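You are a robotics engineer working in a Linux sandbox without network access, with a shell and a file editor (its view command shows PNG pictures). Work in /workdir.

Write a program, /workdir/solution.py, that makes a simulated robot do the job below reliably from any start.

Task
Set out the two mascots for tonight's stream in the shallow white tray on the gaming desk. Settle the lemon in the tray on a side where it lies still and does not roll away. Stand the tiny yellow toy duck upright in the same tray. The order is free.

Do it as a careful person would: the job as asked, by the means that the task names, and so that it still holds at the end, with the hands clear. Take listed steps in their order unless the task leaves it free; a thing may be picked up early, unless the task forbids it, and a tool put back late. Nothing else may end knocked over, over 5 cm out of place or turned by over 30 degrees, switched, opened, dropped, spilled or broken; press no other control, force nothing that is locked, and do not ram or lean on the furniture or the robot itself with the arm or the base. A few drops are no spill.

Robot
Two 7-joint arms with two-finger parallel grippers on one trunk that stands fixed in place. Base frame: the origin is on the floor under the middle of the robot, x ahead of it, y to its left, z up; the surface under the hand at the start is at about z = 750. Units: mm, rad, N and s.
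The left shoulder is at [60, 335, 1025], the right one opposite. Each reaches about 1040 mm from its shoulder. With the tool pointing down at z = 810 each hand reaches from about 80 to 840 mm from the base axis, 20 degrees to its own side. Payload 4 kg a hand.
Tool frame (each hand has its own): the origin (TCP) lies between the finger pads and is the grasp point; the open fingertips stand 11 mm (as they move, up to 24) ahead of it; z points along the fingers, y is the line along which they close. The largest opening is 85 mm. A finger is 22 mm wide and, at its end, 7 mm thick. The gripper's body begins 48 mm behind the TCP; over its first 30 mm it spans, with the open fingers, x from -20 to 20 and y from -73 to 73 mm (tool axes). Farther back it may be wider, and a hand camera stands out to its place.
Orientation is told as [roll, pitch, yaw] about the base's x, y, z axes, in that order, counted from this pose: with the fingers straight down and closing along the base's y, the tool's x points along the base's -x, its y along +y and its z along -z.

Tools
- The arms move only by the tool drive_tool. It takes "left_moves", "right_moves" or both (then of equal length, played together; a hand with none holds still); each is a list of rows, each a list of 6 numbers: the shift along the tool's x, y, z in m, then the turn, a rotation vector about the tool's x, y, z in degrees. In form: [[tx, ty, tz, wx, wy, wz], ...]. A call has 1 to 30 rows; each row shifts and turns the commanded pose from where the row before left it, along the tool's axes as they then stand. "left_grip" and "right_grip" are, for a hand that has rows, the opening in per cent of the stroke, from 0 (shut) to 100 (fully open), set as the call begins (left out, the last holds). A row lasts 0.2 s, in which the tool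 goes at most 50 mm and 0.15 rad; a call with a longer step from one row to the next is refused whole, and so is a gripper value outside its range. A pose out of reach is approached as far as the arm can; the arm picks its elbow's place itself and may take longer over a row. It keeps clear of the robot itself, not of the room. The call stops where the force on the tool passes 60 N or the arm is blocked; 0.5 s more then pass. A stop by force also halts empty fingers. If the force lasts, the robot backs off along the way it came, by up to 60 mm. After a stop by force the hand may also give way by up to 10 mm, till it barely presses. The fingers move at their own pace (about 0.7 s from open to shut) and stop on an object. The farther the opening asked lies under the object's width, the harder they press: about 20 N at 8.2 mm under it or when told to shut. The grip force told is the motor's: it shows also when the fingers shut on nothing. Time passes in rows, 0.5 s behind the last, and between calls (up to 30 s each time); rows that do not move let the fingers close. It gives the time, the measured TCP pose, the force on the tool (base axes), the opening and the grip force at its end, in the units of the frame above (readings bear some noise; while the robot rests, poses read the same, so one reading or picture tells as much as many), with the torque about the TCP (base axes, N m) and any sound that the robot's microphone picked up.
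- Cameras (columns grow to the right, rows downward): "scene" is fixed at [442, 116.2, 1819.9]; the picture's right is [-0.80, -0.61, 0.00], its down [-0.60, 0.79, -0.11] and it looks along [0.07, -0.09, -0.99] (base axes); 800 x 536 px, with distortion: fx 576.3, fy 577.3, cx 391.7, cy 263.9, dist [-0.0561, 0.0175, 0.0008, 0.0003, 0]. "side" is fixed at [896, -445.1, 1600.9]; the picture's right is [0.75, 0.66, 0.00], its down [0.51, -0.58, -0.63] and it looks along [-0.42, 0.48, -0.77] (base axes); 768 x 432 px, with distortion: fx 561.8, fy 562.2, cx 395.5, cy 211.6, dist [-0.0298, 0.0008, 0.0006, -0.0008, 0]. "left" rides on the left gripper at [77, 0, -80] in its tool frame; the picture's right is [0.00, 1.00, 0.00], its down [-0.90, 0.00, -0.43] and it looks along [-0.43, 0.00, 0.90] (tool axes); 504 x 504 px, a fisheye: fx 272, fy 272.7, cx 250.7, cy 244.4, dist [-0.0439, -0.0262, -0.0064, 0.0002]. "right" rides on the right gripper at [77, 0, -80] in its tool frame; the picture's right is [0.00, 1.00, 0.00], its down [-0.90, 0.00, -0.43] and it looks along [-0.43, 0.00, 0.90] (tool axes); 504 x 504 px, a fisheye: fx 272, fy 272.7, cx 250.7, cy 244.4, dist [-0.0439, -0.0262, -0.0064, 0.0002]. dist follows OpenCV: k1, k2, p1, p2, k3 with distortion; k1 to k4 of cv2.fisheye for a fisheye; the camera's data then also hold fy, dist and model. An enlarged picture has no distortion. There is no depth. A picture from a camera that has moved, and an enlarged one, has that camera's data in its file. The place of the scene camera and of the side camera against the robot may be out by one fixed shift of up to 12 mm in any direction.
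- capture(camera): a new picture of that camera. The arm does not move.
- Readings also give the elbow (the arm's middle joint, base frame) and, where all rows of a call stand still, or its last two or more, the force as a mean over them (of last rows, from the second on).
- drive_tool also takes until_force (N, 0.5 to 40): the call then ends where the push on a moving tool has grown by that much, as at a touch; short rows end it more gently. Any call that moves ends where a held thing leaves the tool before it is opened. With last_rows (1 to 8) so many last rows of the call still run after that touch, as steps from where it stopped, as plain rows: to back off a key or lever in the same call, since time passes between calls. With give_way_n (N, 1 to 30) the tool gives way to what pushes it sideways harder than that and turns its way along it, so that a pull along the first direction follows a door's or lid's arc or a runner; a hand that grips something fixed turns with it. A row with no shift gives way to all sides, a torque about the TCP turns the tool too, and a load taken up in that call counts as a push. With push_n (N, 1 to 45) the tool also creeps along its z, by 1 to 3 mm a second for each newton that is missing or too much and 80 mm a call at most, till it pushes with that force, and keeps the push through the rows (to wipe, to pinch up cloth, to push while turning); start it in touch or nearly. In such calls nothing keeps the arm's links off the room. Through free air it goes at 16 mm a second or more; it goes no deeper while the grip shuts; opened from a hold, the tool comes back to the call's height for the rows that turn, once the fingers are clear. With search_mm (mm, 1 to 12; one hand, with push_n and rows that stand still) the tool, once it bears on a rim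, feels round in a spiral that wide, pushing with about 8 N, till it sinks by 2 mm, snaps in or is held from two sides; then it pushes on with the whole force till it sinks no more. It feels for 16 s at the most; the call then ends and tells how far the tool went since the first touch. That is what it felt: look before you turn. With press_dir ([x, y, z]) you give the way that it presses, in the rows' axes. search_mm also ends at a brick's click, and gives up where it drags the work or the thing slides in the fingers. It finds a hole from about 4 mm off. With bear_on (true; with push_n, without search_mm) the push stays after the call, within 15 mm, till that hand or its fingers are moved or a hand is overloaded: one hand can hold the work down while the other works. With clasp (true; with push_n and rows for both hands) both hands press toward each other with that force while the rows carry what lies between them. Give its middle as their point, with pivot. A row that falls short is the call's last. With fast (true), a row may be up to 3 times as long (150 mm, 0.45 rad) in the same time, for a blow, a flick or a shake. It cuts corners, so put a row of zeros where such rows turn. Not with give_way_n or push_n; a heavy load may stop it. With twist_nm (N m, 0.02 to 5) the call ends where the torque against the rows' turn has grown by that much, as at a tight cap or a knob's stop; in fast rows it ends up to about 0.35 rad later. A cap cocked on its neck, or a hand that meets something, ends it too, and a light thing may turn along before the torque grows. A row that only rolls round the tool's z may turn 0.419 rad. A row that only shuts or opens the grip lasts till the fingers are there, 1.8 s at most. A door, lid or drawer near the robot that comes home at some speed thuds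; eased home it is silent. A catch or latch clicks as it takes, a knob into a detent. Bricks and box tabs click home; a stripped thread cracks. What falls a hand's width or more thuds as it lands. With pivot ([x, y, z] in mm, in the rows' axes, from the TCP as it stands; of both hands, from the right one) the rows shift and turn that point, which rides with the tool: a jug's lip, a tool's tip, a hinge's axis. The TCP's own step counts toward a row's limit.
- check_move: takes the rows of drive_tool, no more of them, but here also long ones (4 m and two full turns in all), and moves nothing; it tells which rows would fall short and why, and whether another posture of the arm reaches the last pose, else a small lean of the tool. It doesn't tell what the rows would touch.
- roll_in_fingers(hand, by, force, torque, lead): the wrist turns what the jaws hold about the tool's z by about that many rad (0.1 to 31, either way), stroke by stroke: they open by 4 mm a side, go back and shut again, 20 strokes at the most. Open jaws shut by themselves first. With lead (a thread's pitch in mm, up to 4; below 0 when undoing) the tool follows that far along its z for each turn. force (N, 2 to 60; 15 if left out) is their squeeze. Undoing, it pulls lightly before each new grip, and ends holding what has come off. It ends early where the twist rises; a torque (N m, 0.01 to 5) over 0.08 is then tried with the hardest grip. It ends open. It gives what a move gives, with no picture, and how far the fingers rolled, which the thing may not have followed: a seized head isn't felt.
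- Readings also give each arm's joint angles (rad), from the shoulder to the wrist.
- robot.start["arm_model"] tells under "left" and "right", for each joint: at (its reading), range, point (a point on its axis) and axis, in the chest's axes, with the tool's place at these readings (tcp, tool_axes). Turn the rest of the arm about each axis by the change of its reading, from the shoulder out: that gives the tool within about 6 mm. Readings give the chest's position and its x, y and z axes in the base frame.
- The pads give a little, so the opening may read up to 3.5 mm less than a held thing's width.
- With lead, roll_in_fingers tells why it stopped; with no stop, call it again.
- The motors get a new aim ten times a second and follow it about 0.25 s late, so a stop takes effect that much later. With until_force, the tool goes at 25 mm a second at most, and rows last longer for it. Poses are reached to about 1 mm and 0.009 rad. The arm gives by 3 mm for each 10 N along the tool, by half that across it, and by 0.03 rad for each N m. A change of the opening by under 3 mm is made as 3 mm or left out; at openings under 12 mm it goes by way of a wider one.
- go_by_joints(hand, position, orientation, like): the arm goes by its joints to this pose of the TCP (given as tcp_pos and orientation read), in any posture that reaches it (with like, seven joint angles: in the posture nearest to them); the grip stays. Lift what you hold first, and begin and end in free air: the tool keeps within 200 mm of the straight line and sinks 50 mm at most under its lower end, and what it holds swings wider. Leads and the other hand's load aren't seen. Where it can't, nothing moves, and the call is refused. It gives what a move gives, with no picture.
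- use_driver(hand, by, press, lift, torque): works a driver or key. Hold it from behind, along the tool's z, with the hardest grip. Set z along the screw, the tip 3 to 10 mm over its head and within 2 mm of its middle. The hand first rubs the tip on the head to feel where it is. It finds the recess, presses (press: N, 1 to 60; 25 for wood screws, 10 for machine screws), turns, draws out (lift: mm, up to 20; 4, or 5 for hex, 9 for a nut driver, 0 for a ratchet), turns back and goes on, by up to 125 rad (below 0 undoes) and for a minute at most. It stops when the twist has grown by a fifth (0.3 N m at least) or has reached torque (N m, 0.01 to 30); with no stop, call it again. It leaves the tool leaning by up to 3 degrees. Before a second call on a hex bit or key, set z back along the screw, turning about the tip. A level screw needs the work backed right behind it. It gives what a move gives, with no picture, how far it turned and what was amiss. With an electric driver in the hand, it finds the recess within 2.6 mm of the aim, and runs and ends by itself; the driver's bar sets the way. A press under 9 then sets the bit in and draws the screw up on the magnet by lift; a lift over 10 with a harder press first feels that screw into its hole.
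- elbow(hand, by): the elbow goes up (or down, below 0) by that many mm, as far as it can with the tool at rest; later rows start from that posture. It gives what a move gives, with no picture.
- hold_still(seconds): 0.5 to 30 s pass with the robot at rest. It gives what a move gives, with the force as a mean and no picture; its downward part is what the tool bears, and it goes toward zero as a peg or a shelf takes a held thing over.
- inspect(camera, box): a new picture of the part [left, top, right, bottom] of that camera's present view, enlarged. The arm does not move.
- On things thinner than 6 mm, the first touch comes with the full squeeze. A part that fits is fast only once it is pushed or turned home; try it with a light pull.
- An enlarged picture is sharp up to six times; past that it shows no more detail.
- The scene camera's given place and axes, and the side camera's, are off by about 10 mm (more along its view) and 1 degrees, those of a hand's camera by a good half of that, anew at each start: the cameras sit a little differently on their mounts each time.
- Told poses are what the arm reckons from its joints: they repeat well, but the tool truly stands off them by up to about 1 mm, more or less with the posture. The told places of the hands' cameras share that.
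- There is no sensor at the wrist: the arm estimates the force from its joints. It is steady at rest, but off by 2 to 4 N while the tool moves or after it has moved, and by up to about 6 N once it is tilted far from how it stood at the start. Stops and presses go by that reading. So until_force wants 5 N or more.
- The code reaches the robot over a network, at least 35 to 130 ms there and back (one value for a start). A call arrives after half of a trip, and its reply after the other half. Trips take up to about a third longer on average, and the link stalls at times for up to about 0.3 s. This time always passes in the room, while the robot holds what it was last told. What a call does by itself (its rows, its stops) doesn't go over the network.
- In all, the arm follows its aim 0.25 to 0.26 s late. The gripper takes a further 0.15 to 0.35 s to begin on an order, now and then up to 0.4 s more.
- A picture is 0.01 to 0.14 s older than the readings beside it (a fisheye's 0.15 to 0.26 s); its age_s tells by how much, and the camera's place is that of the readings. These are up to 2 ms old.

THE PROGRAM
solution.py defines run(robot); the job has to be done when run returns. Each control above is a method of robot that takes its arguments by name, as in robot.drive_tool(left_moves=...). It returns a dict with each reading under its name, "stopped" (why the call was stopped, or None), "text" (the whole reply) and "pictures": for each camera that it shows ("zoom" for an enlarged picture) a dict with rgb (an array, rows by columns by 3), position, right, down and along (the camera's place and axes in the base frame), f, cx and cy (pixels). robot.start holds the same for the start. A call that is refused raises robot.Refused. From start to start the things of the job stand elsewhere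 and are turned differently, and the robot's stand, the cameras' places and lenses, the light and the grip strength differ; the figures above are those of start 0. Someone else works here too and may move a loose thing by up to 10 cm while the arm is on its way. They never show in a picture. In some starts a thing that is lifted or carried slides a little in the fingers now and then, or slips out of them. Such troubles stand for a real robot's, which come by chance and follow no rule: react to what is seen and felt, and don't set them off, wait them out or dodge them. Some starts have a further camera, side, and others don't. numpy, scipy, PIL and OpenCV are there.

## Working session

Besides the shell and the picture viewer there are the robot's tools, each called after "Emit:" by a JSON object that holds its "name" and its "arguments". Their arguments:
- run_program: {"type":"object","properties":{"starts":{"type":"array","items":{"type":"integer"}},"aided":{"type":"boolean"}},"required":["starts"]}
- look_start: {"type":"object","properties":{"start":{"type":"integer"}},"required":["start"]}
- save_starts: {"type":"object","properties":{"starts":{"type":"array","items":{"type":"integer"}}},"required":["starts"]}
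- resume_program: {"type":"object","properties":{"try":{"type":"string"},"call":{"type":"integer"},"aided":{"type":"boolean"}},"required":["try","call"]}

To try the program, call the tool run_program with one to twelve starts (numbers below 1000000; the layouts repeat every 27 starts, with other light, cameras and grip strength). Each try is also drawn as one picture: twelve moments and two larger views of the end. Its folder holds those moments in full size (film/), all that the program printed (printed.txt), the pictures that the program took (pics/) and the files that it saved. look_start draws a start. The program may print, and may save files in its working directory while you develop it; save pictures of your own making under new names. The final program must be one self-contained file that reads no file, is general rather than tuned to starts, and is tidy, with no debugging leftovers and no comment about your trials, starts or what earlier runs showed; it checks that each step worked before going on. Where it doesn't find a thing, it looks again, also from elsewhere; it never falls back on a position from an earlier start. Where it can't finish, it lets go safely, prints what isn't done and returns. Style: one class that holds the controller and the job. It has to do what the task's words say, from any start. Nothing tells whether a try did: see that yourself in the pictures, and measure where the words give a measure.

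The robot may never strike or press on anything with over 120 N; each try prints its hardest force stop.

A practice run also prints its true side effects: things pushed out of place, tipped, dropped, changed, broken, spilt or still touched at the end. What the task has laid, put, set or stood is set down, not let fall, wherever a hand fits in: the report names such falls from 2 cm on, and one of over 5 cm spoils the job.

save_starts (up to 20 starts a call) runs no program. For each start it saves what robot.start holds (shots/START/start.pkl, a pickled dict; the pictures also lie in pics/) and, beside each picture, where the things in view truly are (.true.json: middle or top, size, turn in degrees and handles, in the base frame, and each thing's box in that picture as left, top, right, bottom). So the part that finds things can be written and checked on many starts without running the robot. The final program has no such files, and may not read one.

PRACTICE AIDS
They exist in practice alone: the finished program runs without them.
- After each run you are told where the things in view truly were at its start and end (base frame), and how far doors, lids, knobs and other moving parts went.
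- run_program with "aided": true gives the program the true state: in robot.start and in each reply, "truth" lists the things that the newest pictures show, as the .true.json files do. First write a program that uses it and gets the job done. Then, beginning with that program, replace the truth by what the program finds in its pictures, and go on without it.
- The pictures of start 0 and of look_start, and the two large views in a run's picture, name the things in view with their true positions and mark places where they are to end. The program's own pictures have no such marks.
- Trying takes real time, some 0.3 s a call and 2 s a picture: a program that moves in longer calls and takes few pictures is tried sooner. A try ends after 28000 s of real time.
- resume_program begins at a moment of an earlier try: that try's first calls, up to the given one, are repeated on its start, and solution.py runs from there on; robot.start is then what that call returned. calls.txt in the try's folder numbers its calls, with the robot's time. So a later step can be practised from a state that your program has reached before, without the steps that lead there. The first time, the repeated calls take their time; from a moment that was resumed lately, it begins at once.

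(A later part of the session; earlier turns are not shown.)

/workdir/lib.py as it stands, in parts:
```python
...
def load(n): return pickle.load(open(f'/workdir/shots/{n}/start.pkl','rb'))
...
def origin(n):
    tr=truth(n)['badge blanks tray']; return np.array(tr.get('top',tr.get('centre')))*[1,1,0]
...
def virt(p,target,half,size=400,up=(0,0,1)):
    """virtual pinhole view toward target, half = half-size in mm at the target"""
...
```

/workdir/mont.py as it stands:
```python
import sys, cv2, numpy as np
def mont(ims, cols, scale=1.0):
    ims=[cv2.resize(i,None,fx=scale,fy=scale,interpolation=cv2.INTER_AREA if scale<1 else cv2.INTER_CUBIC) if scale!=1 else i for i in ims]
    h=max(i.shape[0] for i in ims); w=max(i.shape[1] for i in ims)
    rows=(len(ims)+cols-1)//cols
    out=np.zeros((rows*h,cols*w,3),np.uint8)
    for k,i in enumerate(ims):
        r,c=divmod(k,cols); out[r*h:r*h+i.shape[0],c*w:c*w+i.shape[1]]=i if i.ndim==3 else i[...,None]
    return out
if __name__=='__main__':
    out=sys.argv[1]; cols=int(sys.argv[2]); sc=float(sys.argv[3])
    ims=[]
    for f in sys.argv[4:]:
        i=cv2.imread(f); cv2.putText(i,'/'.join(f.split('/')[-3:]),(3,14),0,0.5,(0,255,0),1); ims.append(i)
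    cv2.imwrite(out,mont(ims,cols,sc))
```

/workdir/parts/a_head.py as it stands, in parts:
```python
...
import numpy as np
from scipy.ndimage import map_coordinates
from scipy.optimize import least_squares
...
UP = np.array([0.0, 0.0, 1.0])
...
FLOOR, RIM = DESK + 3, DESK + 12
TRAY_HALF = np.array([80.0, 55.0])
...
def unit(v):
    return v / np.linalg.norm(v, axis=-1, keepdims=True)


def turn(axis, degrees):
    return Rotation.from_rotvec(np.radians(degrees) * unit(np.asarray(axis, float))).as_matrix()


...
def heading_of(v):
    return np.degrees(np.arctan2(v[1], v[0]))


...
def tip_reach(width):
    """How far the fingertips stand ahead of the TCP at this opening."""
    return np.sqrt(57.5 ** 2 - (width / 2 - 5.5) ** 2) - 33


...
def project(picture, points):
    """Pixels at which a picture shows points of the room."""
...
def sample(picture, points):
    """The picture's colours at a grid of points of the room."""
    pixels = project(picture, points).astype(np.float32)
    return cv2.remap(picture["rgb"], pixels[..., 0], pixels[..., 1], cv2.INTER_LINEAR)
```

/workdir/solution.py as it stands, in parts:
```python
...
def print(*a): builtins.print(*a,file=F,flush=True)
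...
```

View /workdir/v/a.png

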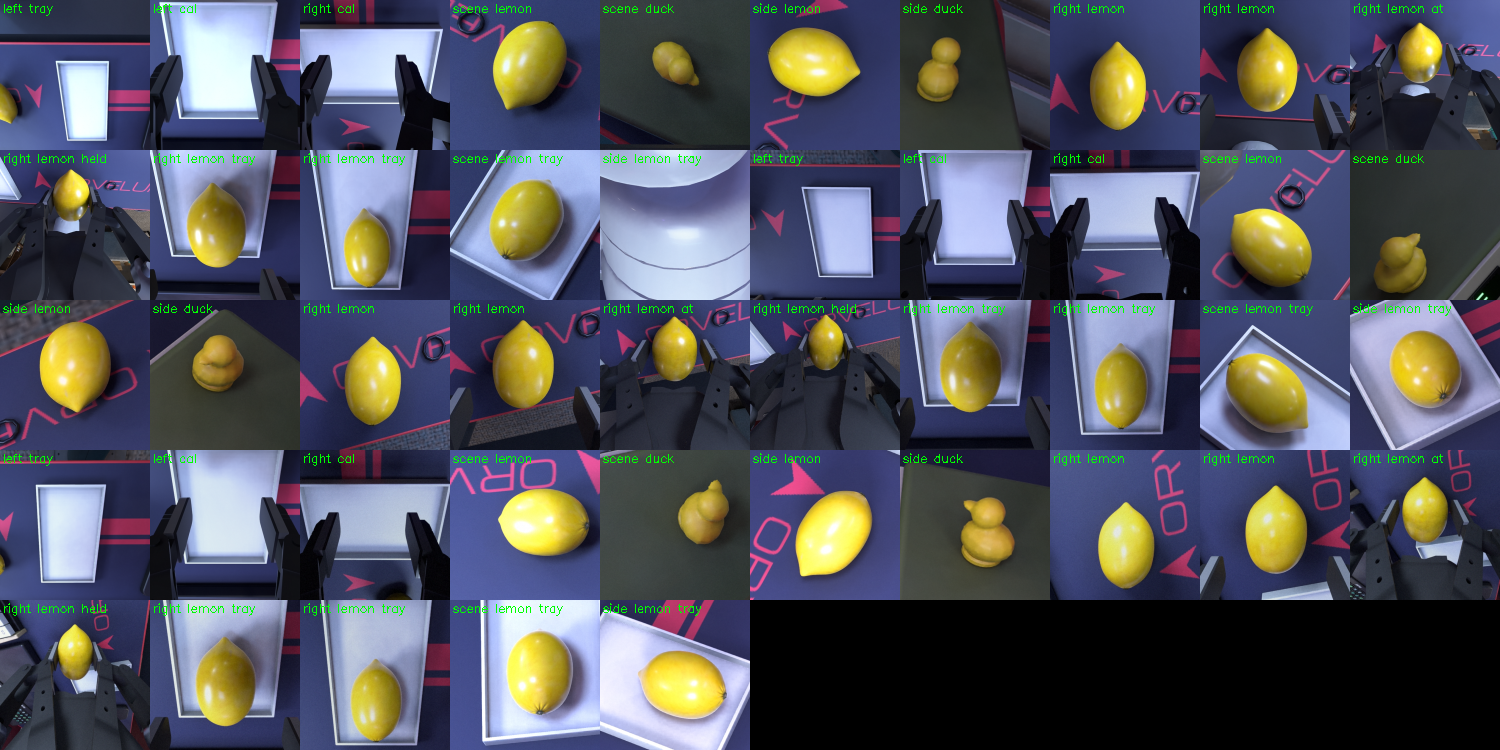

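View /workdir/v/b.png

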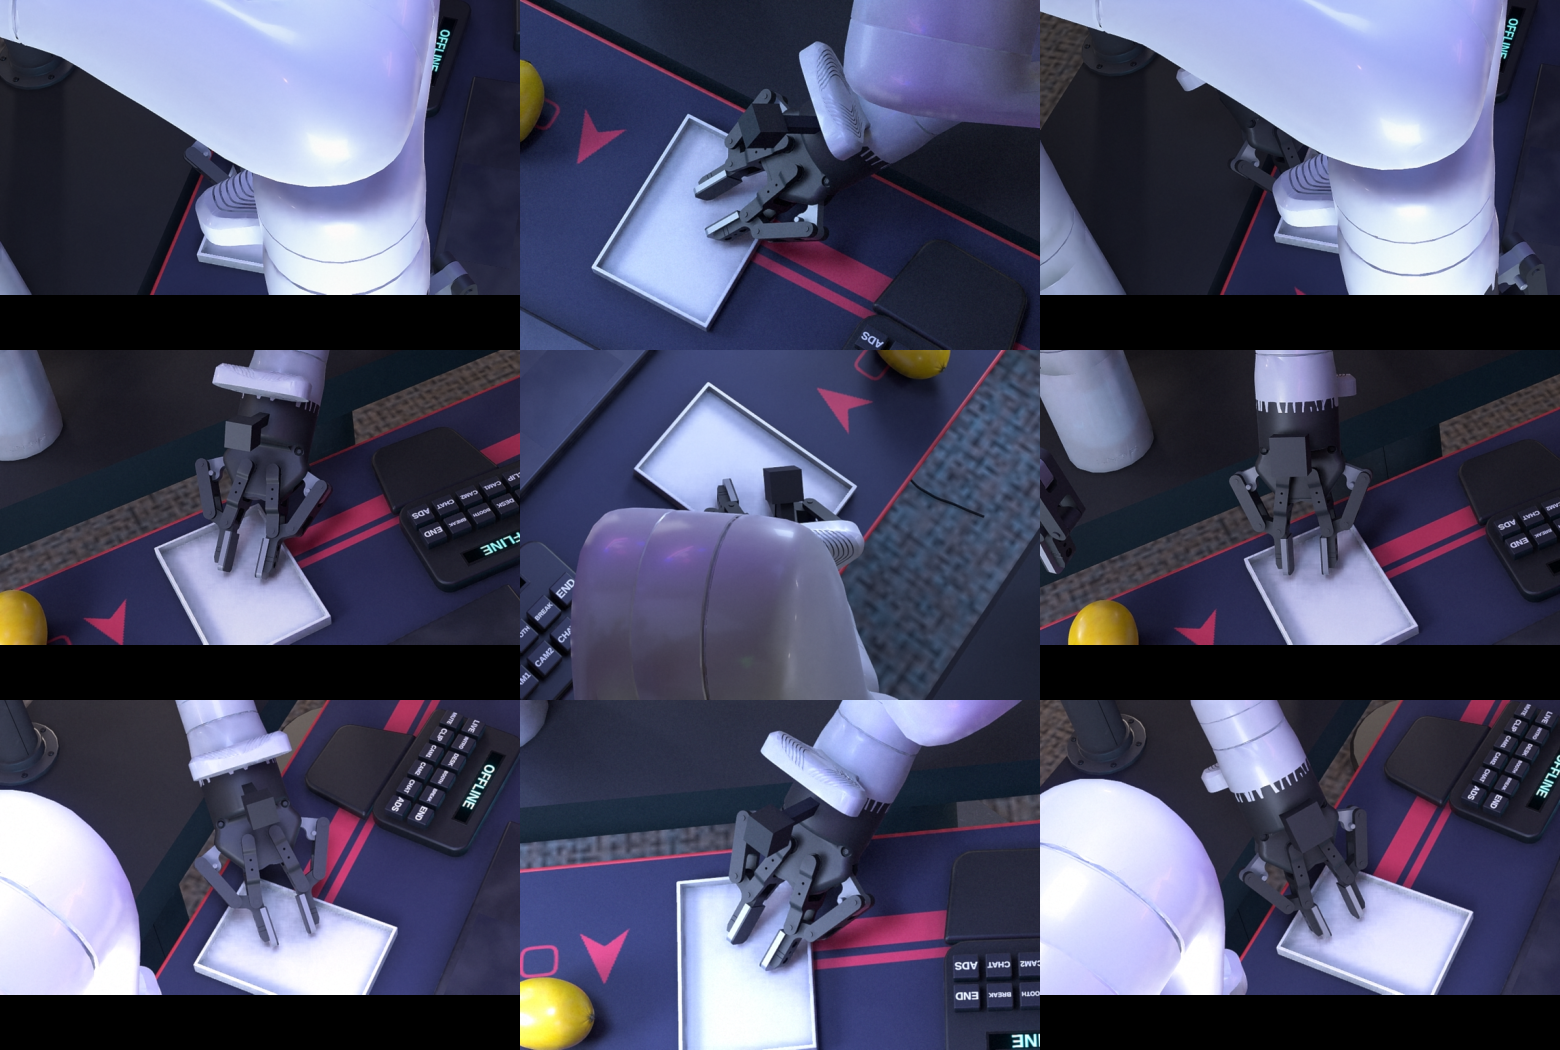

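```bash
cd /workdir
cat > parts/b_see.py <<'E'

def fit_edges(picture, lines_at, start, reaches):
    """Fit lines of the room, drawn with their bright side on the left, to a picture's edges.

    Gives the parameters of lines_at and, for each line, the share of it that lies on an edge.
    """
    grey = cv2.GaussianBlur(picture["rgb"][..., 1].astype(np.float32), (0, 0), 0.7)
    spread = np.linspace(0.12, 0.88, 16)[:, None]

    def pixels_at(values):
        lines = lines_at(values)
        return project(picture, lines[:, :1] + spread * (lines[:, 1:] - lines[:, :1]))

    values = np.array(start, float)
    for reach in reaches:
        pixels = pixels_at(values)
        normals = unit(np.gradient(pixels, axis=1))[..., ::-1] * (1, -1)
        offsets = np.arange(-reach, reach + 0.1, 0.25)
        probes = pixels[:, :, None] + offsets[:, None] * normals[:, :, None]
        profile = map_coordinates(grey, [probes[..., 1], probes[..., 0]], order=1, cval=np.nan)
        rise = np.nan_to_num(profile[..., 8:] - profile[..., :-8])
        seen = rise.max(-1) > 15
        weights = np.maximum(rise - 0.7 * rise.max(-1, keepdims=True), 1e-9)
        weights *= np.abs(offsets[4:-4] - offsets[4:-4][rise.argmax(-1)][..., None]) < 1.6
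        edges = pixels + normals * (weights @ offsets[4:-4] / weights.sum(-1))[..., None]
        fit = least_squares(lambda v: (((pixels_at(v) - edges) * normals).sum(-1) * seen).ravel(),
                            values, loss="cauchy", f_scale=0.5, max_nfev=30)
        values = fit.x
    return values, (seen & (np.abs(fit.fun.reshape(seen.shape)) < 1.2)).mean(1)


def tray_in(picture):
    """The pose (axes, middle of the floor) of the white tray in a picture, or None."""
    cell = 3.0
    xs, ys = np.arange(50, 750, cell), np.arange(-600, 400, cell)
    grid = np.stack([*np.meshgrid(xs, ys), np.full((len(ys), len(xs)), RIM)], -1)
    top_view = np.log(sample(picture, grid)[..., 1].astype(np.float32) + 30)
    spots = cell * np.stack(np.meshgrid(np.arange(-36, 37), np.arange(-36, 37)), -1)
    best = (0.0, None)
    for yaw in range(-90, 90, 6):
        local = spots @ turn(UP, yaw)[:2, :2]
        beyond = np.abs(local) - TRAY_HALF
        contrasts = []
        for axis, sign in itertools.product((0, 1), (1, -1)):
            side = (sign * local[..., axis] > 0) & (beyond[..., 1 - axis] < -4)
            inner, outer = (side & (np.abs(beyond[..., axis] - middle) < 7) for middle in (-8, 10))
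            contrasts.append(cv2.filter2D(top_view, -1, inner / inner.sum() - outer / outer.sum()))
        score = np.min(contrasts, 0) + 0.3 * np.mean(contrasts, 0)
        if score.max() > best[0]:
            best = (score.max(), [*grid.reshape(-1, 3)[score.argmax(), :2], yaw])
    if best[0] < 0.35:
        return None

    def rim(values):
        corners = np.c_[TRAY_HALF * [(1, 1), (-1, 1), (-1, -1), (1, -1)], np.zeros(4)]
        corners = corners @ turn(UP, values[2]).T + (*values[:2], RIM)
        return np.stack([corners, np.roll(corners, -1, 0)], 1)

    scale = picture["f"] / np.linalg.norm(np.r_[best[1][:2], RIM] - picture["position"])
    (x, y, yaw), shares = fit_edges(picture, rim, best[1], (2 + 7 * scale, 2 + 3 * scale))
    corners = project(picture, rim((x, y, yaw))[:, 0])
    if np.sort(shares)[1] < 0.3 or corners.min() < 0 or np.any(corners > picture["rgb"].shape[1::-1]):
        return None
    return turn(UP, (yaw + 90) % 180 - 90), np.array([x, y, FLOOR])


def camera_shift_in(picture, place, axes, width):
    """How far a hand's camera sits off its told place (tool axes), or None.

    The picture shows the hand's dark fingertips against something bright.
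    """
    tip, inner, outer = tip_reach(width) - 1.7, width / 2, width / 2 + 7.1
    path = np.array([(-10.1, inner, tip - 20), (-10.1, inner, tip), (10.1, inner, tip),
                     (10.1, outer, tip), (10.1, outer, tip - 6)])
    lines = np.concatenate([np.stack([p[:-1], p[1:]], 1) for p in (path, path[::-1] * (1, -1, 1))])
    grey = cv2.GaussianBlur(picture["rgb"][..., 1].astype(np.float32), (0, 0), 1)
    strength = np.hypot(cv2.Sobel(grey, -1, 1, 0), cv2.Sobel(grey, -1, 0, 1))
    strength = np.minimum(strength, 300) * (cv2.erode(grey, np.ones((7, 7))) < 90)
    strength = cv2.GaussianBlur(strength, (0, 0), 2)
    points = np.concatenate([lines[:, 0] + f * (lines[:, 1] - lines[:, 0]) for f in np.linspace(0.1, 0.9, 5)])
    shifts = np.array(list(itertools.product(range(-15, 16), repeat=3)), float)
    pixels = project(picture, place + (points - shifts[:, None]) @ axes.T).round().astype(int)
    pixels = pixels.clip(0, np.array(grey.shape[::-1]) - 1)
    start = shifts[strength[pixels[..., 1], pixels[..., 0]].sum(1).argmax()]
    shift, shares = fit_edges(picture, lambda s: place + (lines - s) @ axes.T, start, (6, 4, 3))
    return shift if min(shares[:4].mean(), shares[4:].mean()) > 0.55 else None

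E
cat > t4.py <<'E'
import types,time,pickle,numpy as np,lib
np.set_printoptions(precision=2,suppress=True,linewidth=200)
m=types.ModuleType('m'); exec(open('parts/a_head.py').read()+open('parts/b_see.py').read(),m.__dict__)
M=pickle.load(open('mounts.pkl','rb'))
for n in(1,2,4,5,6,7,8):
    for l in pickle.load(open(f'runs/006_start{n}/log.pkl','rb')):
        if l['tag']=='calz':
            h=l['cam'];p,R=l['pose'][h]
            if R[2,2]>-.99: continue
            x=M[n,h]; true=x[:3]+np.cross(np.radians(x[3:]),[-77,0,98])
            s=m.camera_shift_in(l['pic'],p,R,l['w'][h]); print(n,h,l['w'][h],None if s is None else s-true,end=' | ')
    print()
t=time.time();E={}
for n in range(40):
    S=lib.load(n);O=lib.origin(n)
    for c,p in S['pictures'].items():
        r=m.tray_in(p); e=None if r is None else np.r_[r[1][:2]-O[:2],m.heading_of(r[0][:,0])]
        E.setdefault(c,[]).append(e)
for c,e in E.items():
    g=np.array([x for x in e if x is not None]); print(c,len(g),np.abs(g).max(0),np.abs(g).mean(0),[i for i,x in enumerate(e) if x is None])
print(time.time()-t)
for n in(8,4,5):
    for l in pickle.load(open(f'runs/007_start{n}/log.pkl','rb')):
        if l['cam'] in('left','right'):
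            r=m.tray_in(l['wide']); print(n,l['tag'],None if r is None else np.r_[r[1][:2]-lib.origin(n)[:2],m.heading_of(r[0][:,0])],end=' | ')
    print()
E
python t4.py
```

```text
1 right 59.3 [0.37 0.18 0.57] | 1 right 34.3 [-0.22  1.35  0.14] | 1 left 34.3 [0.72 0.13 0.26] | 1 left 42.4 [ 0.53  0.04 -0.76] | 
2 right 59.3 [ 0.17  0.01 -0.04] | 2 right 34.6 [ 0.73  1.74 -1.19] | 2 left 33.4 [ 0.2   0.   -0.21] | 2 left 42.9 [ 0.38  0.22 -1.57] | 
4 right 59.2 [ 0.58 -0.66 -0.08] | 4 right 34.4 [ 0.24  0.02 -0.53] | 4 left 34.4 [0.25 0.01 0.14] | 4 left 42.4 [-0.09 -0.38 -0.01] | 
5 right 59.1 [-1.13  0.77  1.13] | 5 right 34.3 [ 0.01 -0.01  0.21] | 5 left 33.9 [-0.49 -0.31  0.72] | 5 left 43.0 [-0.11  0.15  0.39] | 
6 right 59.2 None | 6 right 34.4 [ 0.86  1.88 -3.69] | 6 left 34.0 [ 0.31 -0.05 -0.34] | 6 left 42.8 [-0.76  0.34 -0.12] | 
7 right 59.1 [0.15 0.05 0.73] | 7 right 34.3 [ 0.2  -1.73 -0.29] | 7 left 34.3 [-0.59  0.35  0.92] | 7 left 42.4 [ 0.14 -0.05  0.43] | 
8 right 59.1 None | 8 right 34.4 [-0.06  0.87 -3.43] | 8 right 34.4 [-0.91  0.91 -1.87] | 8 left 34.4 [ 0.87  0.15 -0.78] | 8 left 42.3 [ 0.18 -0.09 -0.32] | 
scene 37 [33.25 35.17  1.03] [ 8.14 13.12  0.46] [26, 32, 35]
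right 29 [12.51 17.51  1.09] [3.83 4.84 0.31] [1, 6, 9, 16, 18, 21, 24, 25, 26, 28, 29]
left 24 [12.5  10.93  0.86] [4.6  5.75 0.25] [0, 11, 13, 14, 17, 19, 22, 23, 24, 26, 27, 31, 32, 35, 36, 39]
side 38 [414.19 486.69  79.6 ] [27.62 30.6   2.58] [9, 34]
80.88242864608765
8 tray [-2.   -9.14 -0.02] | 8 cal [-1.05 -8.36 -0.13] | 8 cal None | 8 lemon None | 8 lemon None | 8 lemon at None | 8 lemon held None | 8 lemon tray None | 8 lemon tray None | 
4 tray None | 4 cal [-7.06  0.88 -0.96] | 4 cal None | 4 lemon None | 4 lemon None | 4 lemon at None | 4 lemon held None | 4 lemon tray None | 4 lemon tray None | 
5 tray [-8.4  -0.31  0.04] | 5 cal None | 5 cal None | 5 lemon [ 1.71  3.43 -0.05] | 5 lemon None | 5 lemon at None | 5 lemon held None | 5 lemon tray [ 8.69  0.51 -0.13] | 5 lemon tray None | 
```

```bash
cd /workdir; cat > t5.py <<'E'
import types,time,pickle,numpy as np,lib,cv2
from mont import mont
np.set_printoptions(precision=2,suppress=True,linewidth=200)
m=types.ModuleType('m'); exec(open('parts/a_head.py').read()+open('parts/b_see.py').read(),m.__dict__)
ims=[]
fe=m.fit_edges
def spy(picture,lines_at,start,reaches):
    v,s=fe(picture,lines_at,start,reaches); print(np.array(start),v,s)
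    im=picture['rgb'][...,::-1].copy(); L=lines_at(v)
    for l in L: cv2.polylines(im,[(m.project(picture,l[0]+np.linspace(0,1,9)[:,None]*(l[1]-l[0]))*8).round().astype(np.int32)],False,(0,0,255),1,cv2.LINE_AA,3)
    ims.append(im[:504,:504] if im.shape[1]<600 else cv2.resize(im,None,fx=.65,fy=.65)); return v,s
m.fit_edges=spy
for n,k in((6,0),(8,0),(6,1)):
    l=[l for l in pickle.load(open(f'runs/006_start{n}/log.pkl','rb')) if l['tag']=='calz'][k]; h=l['cam']
    m.camera_shift_in(l['pic'],*l['pose'][h],l['w'][h])
l=pickle.load(open(f'runs/007_start4/log.pkl','rb'))[0]; m.tray_in(l['wide'])
m.tray_in(lib.load(0)['pictures']['left'])
l=[l for l in pickle.load(open(f'runs/007_start4/log.pkl','rb')) if l['tag']=='lemon tray'][1]; m.tray_in(l['wide'])
cv2.imwrite('v/a.png',mont(ims,3))
E
python t5.py
```

```text
[-2.  0.  5.] [-2.39  0.03  5.05] [1.   0.12 1.   1.   0.19 0.   1.   1.  ]
[ 4.  9. -7.] [ 4.4   9.03 -7.41] [1.   1.   1.   1.   0.06 0.12 1.   1.  ]
[-2.  2.  5.] [-2.18  2.21  4.65] [1.   1.   1.   1.   1.   0.19 1.   1.  ]
[ 386. -204.    0.] [ 387.25 -209.17   -0.12] [1. 1. 0. 0.]
[ 749. -450.  -90.] [ 743.82 -450.18  -90.29] [0.   0.25 0.56 0.12]
[ 380. -210.    0.] [ 386.02 -216.95    0.38] [1. 0. 0. 1.]
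```

View /workdir/v/a.png

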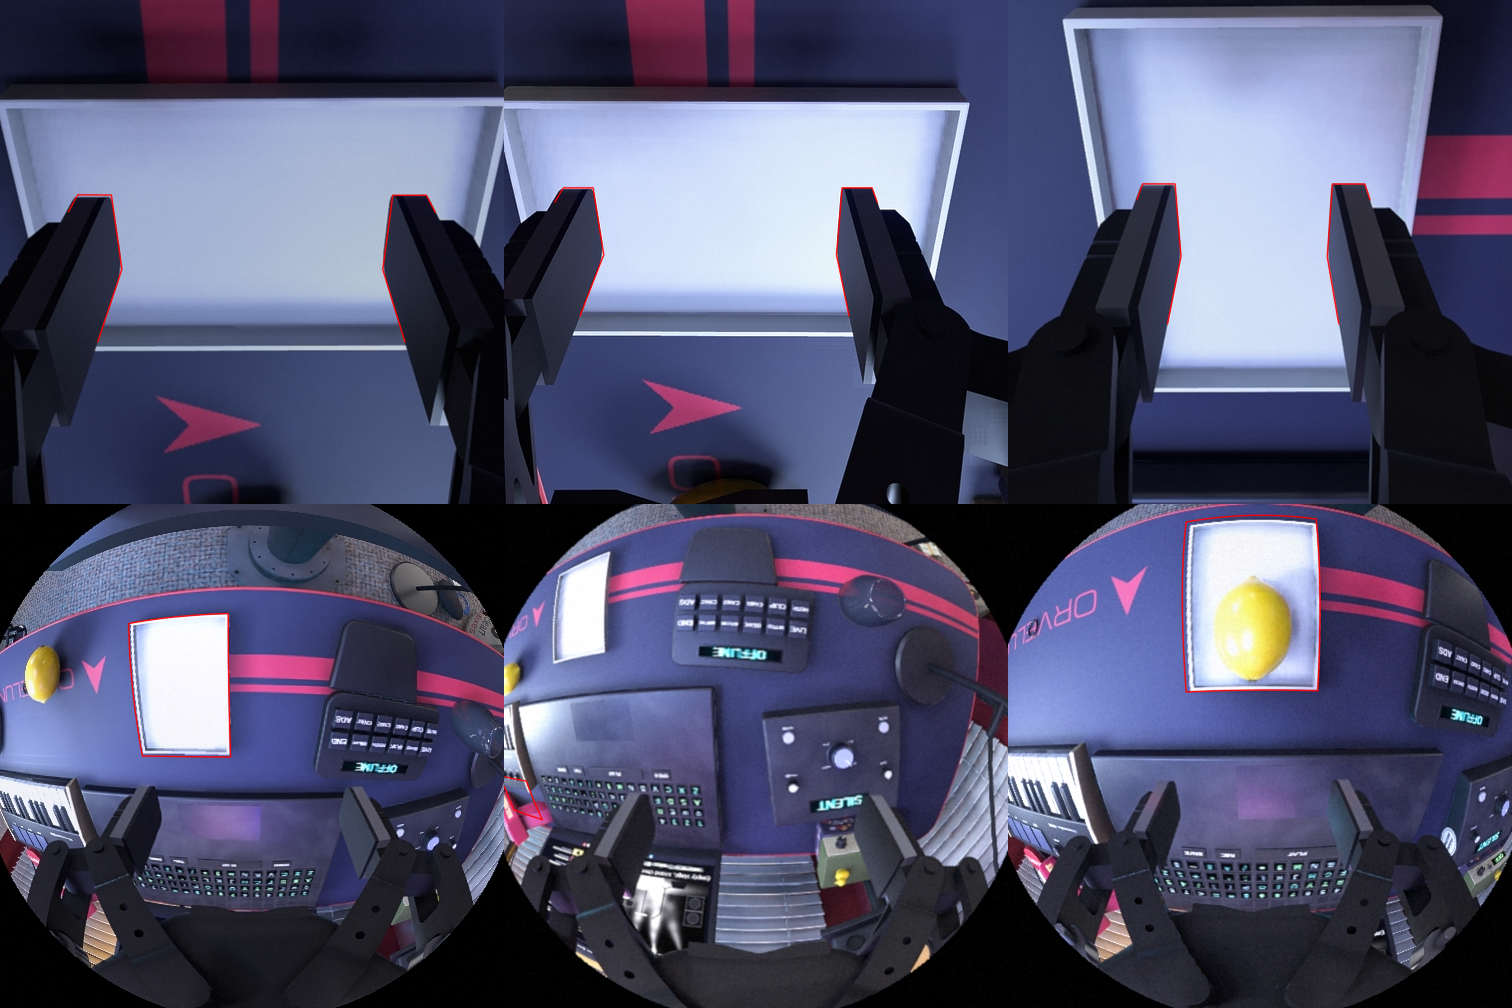

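```bash
cd /workdir; python - <<'E'
s=open('parts/b_see.py').read()
s=s.replace('values, loss="cauchy", f_scale=0.5, max_nfev=30)','values, loss="soft_l1", f_scale=0.7, max_nfev=30)')
s=s.replace('< 1.2)).mean(1)','< 2.2)).mean(1)')
s=s.replace('''[*grid.reshape(-1, 3)[score.argmax(), :2], yaw])''','''np.r_[grid.reshape(-1, 3)[score.argmax()], yaw])''')
a=s.index('    def rim(values)'); b=s.index('def camera_shift_in')
s=s[:a]+'''    def rim(values):
        corners = np.c_[TRAY_HALF * [(1, 1), (-1, 1), (-1, -1), (1, -1)], np.zeros(4)]
        corners = corners @ turn(UP, values[3]).T + values[:3]
        return np.stack([corners, np.roll(corners, -1, 0)], 1)

    scale = picture["f"] / np.linalg.norm(best[1][:3] - picture["position"])
    (x, y, z, yaw), shares = fit_edges(picture, rim, best[1], (2 + 9 * scale, 2 + 4 * scale, 3))
    if np.sort(shares)[1] < 0.5 or shares.min() < 0.2 or abs(z - RIM) > 25:
        return None
    return turn(UP, (yaw + 90) % 180 - 90), np.array([x, y, FLOOR])


'''+s[b:]
s+='''
def yellowness(rgb):
    red, green, blue = cv2.split(cv2.GaussianBlur(rgb.astype(np.float32), (0, 0), 0.8))
    return (np.minimum(red, green) - blue) / (np.maximum(red, green) + 15)


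def outline(picture, point, radius):
    """Rays round the yellow patch that a picture shows near a point, or None."""
    size = 220
    view = point - picture["position"]
    right = unit(np.cross(picture["down"], view))
    patch_axes = np.array([right, np.cross(unit(view), right)]) * 2 * radius / size
    cells = np.stack(np.meshgrid(np.arange(size), np.arange(size)), -1)
    patch = sample(picture, point + (cells - size / 2) @ patch_axes).astype(np.float32)
    yellow = yellowness(patch)
    near = np.hypot(*(cells - size / 2).T) < 0.35 * size
    peak = np.percentile(yellow[near], 95)
    if peak < 0.25:
        return None
    limit = max(0.3 * peak, (peak + np.percentile(yellow[~near], 60)) / 2)
    mask = cv2.morphologyEx((yellow > limit).astype(np.uint8), cv2.MORPH_OPEN, np.ones((3, 3)))
    mask = cv2.morphologyEx(mask, cv2.MORPH_CLOSE, cv2.getStructuringElement(cv2.MORPH_ELLIPSE, (7, 7)))
    contours = [c for c in cv2.findContours(mask, cv2.RETR_EXTERNAL, cv2.CHAIN_APPROX_NONE)[0]
                if cv2.contourArea(c) > 0.025 * size ** 2]
    if not contours:
        return None
    border = max(contours, key=lambda c: cv2.pointPolygonTest(c, (size / 2, size / 2), True))[:, 0]
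    border = gaussian_filter1d(border.astype(float), 2, axis=0, mode="wrap")
    normals = unit(np.roll(border, -3, 0) - np.roll(border, 3, 0) + 1e-9)[:, ::-1] * (-1, 1)
    offsets = np.arange(-3, 7.1, 0.5)
    probes = (border[:, None] + offsets[:, None] * normals[:, None]).astype(np.float32)
    colours = cv2.remap(cv2.GaussianBlur(patch, (0, 0), 0.8), probes[..., 0], probes[..., 1], cv2.INTER_LINEAR)
    change = np.linalg.norm(np.gradient(colours, axis=1), axis=-1) * np.exp(-(offsets / 7) ** 2)
    weights = np.maximum(change - 0.7 * change.max(1, keepdims=True), 1e-9)
    border += normals * (weights @ offsets / weights.sum(1))[:, None]
    return unit(view + (border[np.linspace(0, len(border) - 1, 90).astype(int)] - size / 2) @ patch_axes)


def gaps(shape, axes, place, eye, directions):
    """By how much rays pass outside (or, below zero, inside) a union of ellipsoids."""
    middles, radii = shape[:, None, :3], shape[:, None, 3:]
    start, along = ((eye - place) @ axes - middles) / radii, unit(directions @ axes / radii)
    nearest = start - along * (start * along).sum(-1, keepdims=True)
    distance = np.linalg.norm(nearest, axis=-1)
    return ((distance - 1) * distance / (np.linalg.norm(nearest / radii, axis=-1) + 1e-9)).min(0)

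'''
open('parts/b_see.py','w').write(s)
s=open('parts/a_head.py').read().replace('import map_coordinates','import gaussian_filter1d, map_coordinates'); open('parts/a_head.py','w').write(s)
E
cat > t6.py <<'E'
import types,time,pickle,numpy as np,lib,cv2
from mont import mont
from scipy.optimize import least_squares
from scipy.spatial.transform import Rotation as Rot
np.set_printoptions(precision=2,suppress=True,linewidth=200)
m=types.ModuleType('m'); exec(open('parts/a_head.py').read()+open('parts/b_see.py').read(),m.__dict__)
D=[]
for n in(8,4,5):
    L=pickle.load(open(f'runs/007_start{n}/log.pkl','rb')); sh={}
    for l in L:
        h=l['cam']
        if l['tag']=='cal': sh[h]=m.camera_shift_in(l['pic'],*l['pose'][h],l['w'][h]); print(n,h,sh[h])
    for l in L:
        h=l['cam']
        if h in sh:
            for k in('pic','wide'): l[k]['position']=l[k]['position']+l['pose'][h][1]@sh[h]
            r=m.tray_in(l['wide'])
            if r: print('   tray',l['tag'],np.r_[r[1][:2]-lib.origin(n)[:2],m.heading_of(r[0][:,0])])
        if l['tag'] in('lemon','lemon tray'):
            d=m.outline(l['pic'],np.array(l['T']['lemon']['centre']),70)
            if d is not None: D.append((n,l,d))
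def SH(g): return np.array([[g[3],0,0,*g[:3]],[g[4],0,0,g[5],g[6],g[6]],[g[7],0,0,g[8],g[9],g[9]]])
def pose(l,e):
    t=l['T']['lemon']; return Rot.from_euler('z',t['yaw']+e[3],degrees=True).as_matrix(),np.array(t['centre'])+e[:3]
x=np.r_[39,29,28,2,-20,22,8,-15,22,15,np.zeros(4*len(D))]
for i,(n,l,d) in enumerate(D):
    dd=m.unit(d.mean(0)); v=np.array(l['T']['lemon']['centre'])-l['pic']['position']; x[10+4*i:13+4*i]=dd*(v@dd)-v
def res(x):
    r=[]
    for i,(n,l,d) in enumerate(D):
        e=x[10+4*i:14+4*i]; r+=[m.gaps(SH(x),*pose(l,e),l['pic']['position'],d),e[:3]*(.5 if l['cam']=='right' else .01),e[3:]*.1]
    return np.concatenate(r)
s=least_squares(res,x,loss='soft_l1',f_scale=.3,x_scale='jac',max_nfev=60); x=s.x; print(SH(x),np.median(abs(s.fun)),np.percentile(abs(s.fun),90))
for i,(n,l,d) in enumerate(D):
    e=x[10+4*i:14+4*i]; g=m.gaps(SH(x),*pose(l,e),l['pic']['position'],d); print(n,l['cam'],l['tag'],e,l['T']['lemon']['tilt'],np.percentile(abs(g),[50,90]))
E
python t6.py
```

```text
8 left [0.13 6.3  0.7 ]
8 right [ 4.95  9.04 -8.02]
   tray tray [-2.52 -1.86 -0.14]
   tray cal [-1.49 -1.85 -0.38]
   tray lemon [ 3.58 -8.06 -0.03]
   tray lemon [  3.44 -11.63  -0.05]
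   tray lemon held [  1.72 -14.69   0.42]
   tray lemon tray [-2.42 -2.21 -0.17]
4 left [-1.49  0.43 -5.91]
4 right [-1.53  2.53 -7.38]
   tray tray [-1.48  0.57 -0.38]
   tray cal [-0.84  0.05 -0.33]
   tray lemon [ 1.5  -8.15  0.45]
   tray lemon [  0.66 -11.91   0.46]
   tray lemon tray [-1.78 -1.97  0.25]
   tray lemon tray [-0.65 -2.8   0.25]
5 left [-5.45 -0.27 -2.11]
5 right [ 7.67  0.37 -1.21]
   tray tray [-2.94 -0.56  0.06]
   tray cal [-1.06 -0.1   0.08]
   tray cal [42.23  3.65 -0.22]
   tray lemon [-0.84 -5.33  0.17]
   tray lemon [ 187.7  -267.45  -88.93]
   tray lemon tray [1.08 0.75 0.03]
   tray lemon tray [2.15 0.92 0.11]
[[  0.33   0.     0.    38.43  28.1   32.36]
 [-43.03   0.     0.    -0.35   5.27   5.27]
 [-15.     0.     0.    22.    15.    15.  ]] 0.2624662658877517 1.032567183068824
8 scene lemon [-0.27 12.33 33.15  0.44] 0 [0.19 0.84]
8 side lemon [-11.07   0.36  20.07  -4.28] 0 [0.19 0.71]
8 right lemon [ 2.83 -1.37  8.32 -2.08] 0 [0.24 0.6 ]
8 right lemon [ 4.63 -1.74  4.95 -1.48] 0 [0.2  0.41]
8 right lemon tray [-2.18 -1.    4.06 -2.64] 0 [0.25 0.79]
8 right lemon tray [ 1.22 -1.15  2.6  -1.94] 0 [0.25 1.43]
8 scene lemon tray [-10.83  -9.43 -23.57  -6.55] 0 [0.37 1.  ]
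4 scene lemon [-8.13 17.6  -5.23  5.73] 0 [0.27 0.48]
4 side lemon [12.58  3.64 28.28 -1.97] 0 [0.23 0.54]
4 right lemon [-0.2   0.01  6.83 -1.68] 0 [0.21 0.45]
4 right lemon [ 2.24 -1.39  5.98 -1.84] 0 [0.21 0.41]
4 right lemon tray [-1.32 -0.86  5.52 -1.36] 0 [0.29 0.75]
4 right lemon tray [ 1.68 -2.61 -0.18  0.24] 0 [0.22 0.8 ]
4 scene lemon tray [  3.73   1.9  -33.51   2.1 ] 0 [0.6  2.54]
4 side lemon tray [-20.19   4.59 -17.9    0.32] 0 [0.82 4.26]
5 scene lemon [-0.14 15.76  2.72  4.81] 0 [0.42 1.16]
5 side lemon [ 17.77 -12.91  26.99   2.09] 0 [0.2  0.76]
5 right lemon [-0.44  4.54  6.31 -1.03] 0 [0.23 0.54]
5 right lemon [-0.87  0.36  6.34 -1.23] 0 [0.17 0.44]
5 right lemon tray [ 2.1   0.5   2.09 -1.92] 0 [0.37 1.16]
5 right lemon tray [ 5.44  0.71 -3.25 -1.01] 0 [0.26 0.92]
5 scene lemon tray [-18.13   4.83 -42.81  -4.92] 0 [0.42 0.8 ]
5 side lemon tray [  5.97   0.89 -14.86   5.44] 0 [0.28 0.84]
```

```bash
cd /workdir; cat >> t6.py <<'E'
ims=[]
for i,(n,l,d) in enumerate(D):
    p=l['pic']; q=lib.virt(p,p['position']+m.unit(d.mean(0))*np.linalg.norm(np.array(l['T']['lemon']['centre'])-p['position']),52,260,up=(.1,.1,1))
    im=q['rgb'][...,::-1].copy()
    for u in lib.project(q,p['position']+100*d): cv2.circle(im,tuple((u*8).round().astype(int)),6,(0,0,255),-1,cv2.LINE_AA,3)
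    ims.append(im)
cv2.imwrite('v/a.png',mont(ims[:18],6))
E
python t6.py >/dev/null; grep -h -A12 '"lemon"' shots/0/pics/000_scene.true.json | tr -d '\n ' | cut -c1-400
```

```text
{"time_s":0.0,"things":[{"name":"lemon","centre":[468.0,-309.0,778.0],"size":[85.0,58.0,56.0],"yaw":-76.0,"tilt":0,"foot_top_z":[750.0,806.0],"box":[499,111,534,155]},{"name":"badgeblankstray","top":[390.0,-110.0,753.0],"size":[100.0,150.0],"yaw":-90.0},{"name":"toyduck","centre":[778.0,284.0,862.0],"size":[18.0,26.0,26.0],"yaw":16.0,"tilt":0,"foot_top_z":[849.0,875.0],"box":[167,276,179,290]},{"n
```

View /workdir/v/a.png

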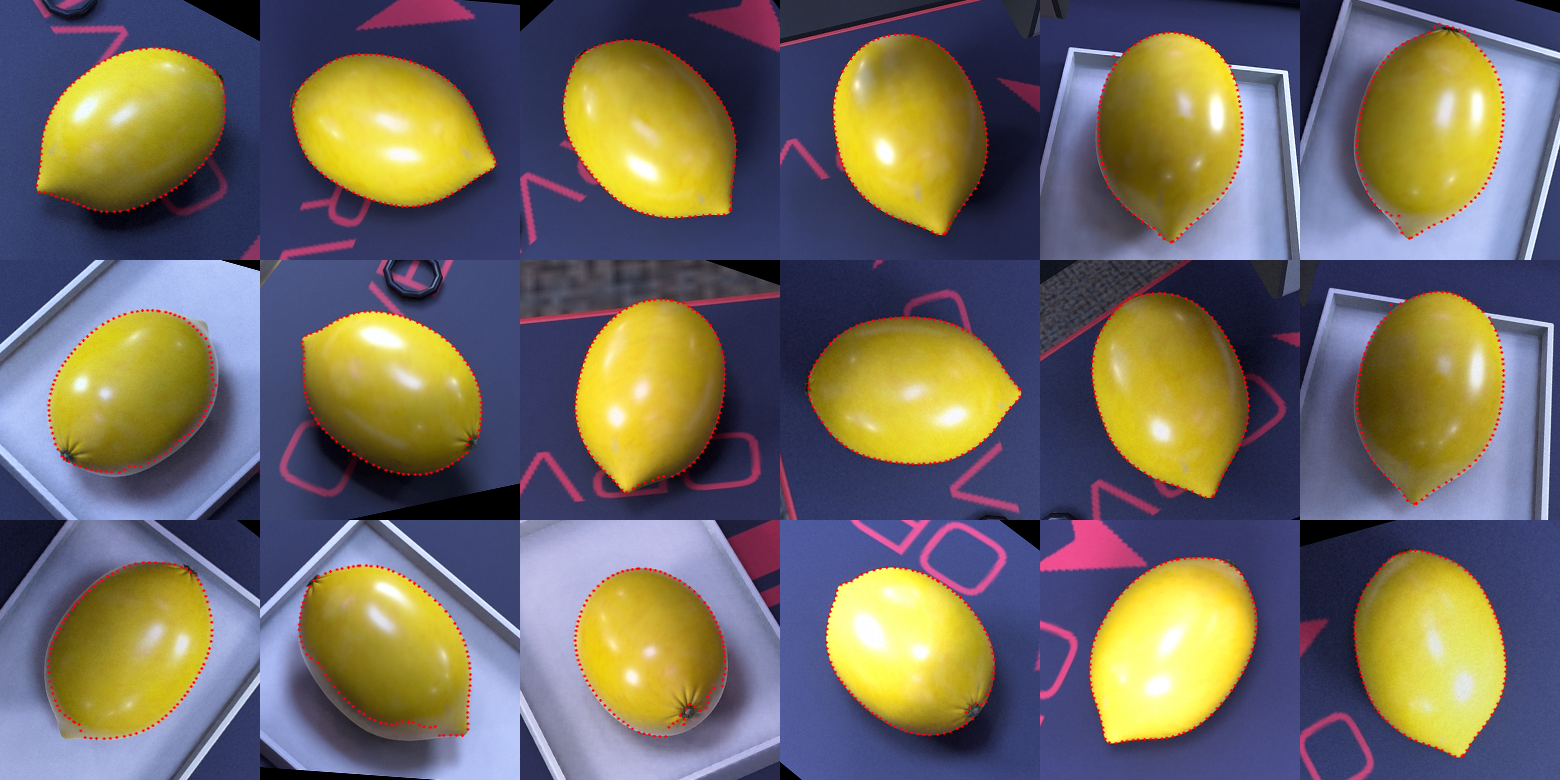

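```bash
cd /workdir; python - <<'E'
s=open('t6.py').read()
s=s[:s.index('ims=[]')].replace("in('lemon','lemon tray')","in('lemon',)").replace("x=np.r_[39,29,28,2,-20,22,8,-15,22,15,","x=np.r_[39,29,28,3,-25,17,6,-18,19,14,").replace("return np.concatenate(r)","return np.concatenate(r+[10*(x[1:3]-[29,28])])").replace("; print(n,h,sh[h])","").replace("if r: print","if 0: print").replace("r=m.tray_in(l['wide'])","pass")
open('t6.py','w').write(s)
E
python t6.py
```

```text
[[  0.51   0.     0.    39.7   28.96  30.5 ]
 [-30.6    0.     0.    14.59   7.97   7.97]
 [  8.55   0.     0.    30.43  27.75  27.75]] 0.23826532960229596 0.732685793591617
8 scene lemon [-6.57  2.62 13.1   3.05] 0 [0.21 0.62]
8 side lemon [-15.96   7.38   2.    -5.59] 0 [0.19 0.53]
8 right lemon [ 0.64 -0.99  1.68 -2.17] 0 [0.18 0.45]
8 right lemon [ 2.68 -1.59  3.28 -1.76] 0 [0.24 0.67]
4 scene lemon [ -6.08   6.75 -22.71   3.55] 0 [0.41 0.91]
4 side lemon [ 3.65  2.81 17.59 -0.06] 0 [0.29 0.68]
4 right lemon [-0.51  0.21  0.13 -1.61] 0 [0.2  0.55]
4 right lemon [ 0.33 -0.72  2.66 -1.28] 0 [0.19 0.48]
5 scene lemon [ -9.9    7.75 -21.3    1.95] 0 [0.5  1.43]
5 side lemon [11.66 -6.54  5.94  3.94] 0 [0.24 0.56]
5 right lemon [-0.28  5.29 -0.04 -0.97] 0 [0.23 0.56]
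5 right lemon [-0.44  2.05  3.98 -0.59] 0 [0.22 0.55]
```

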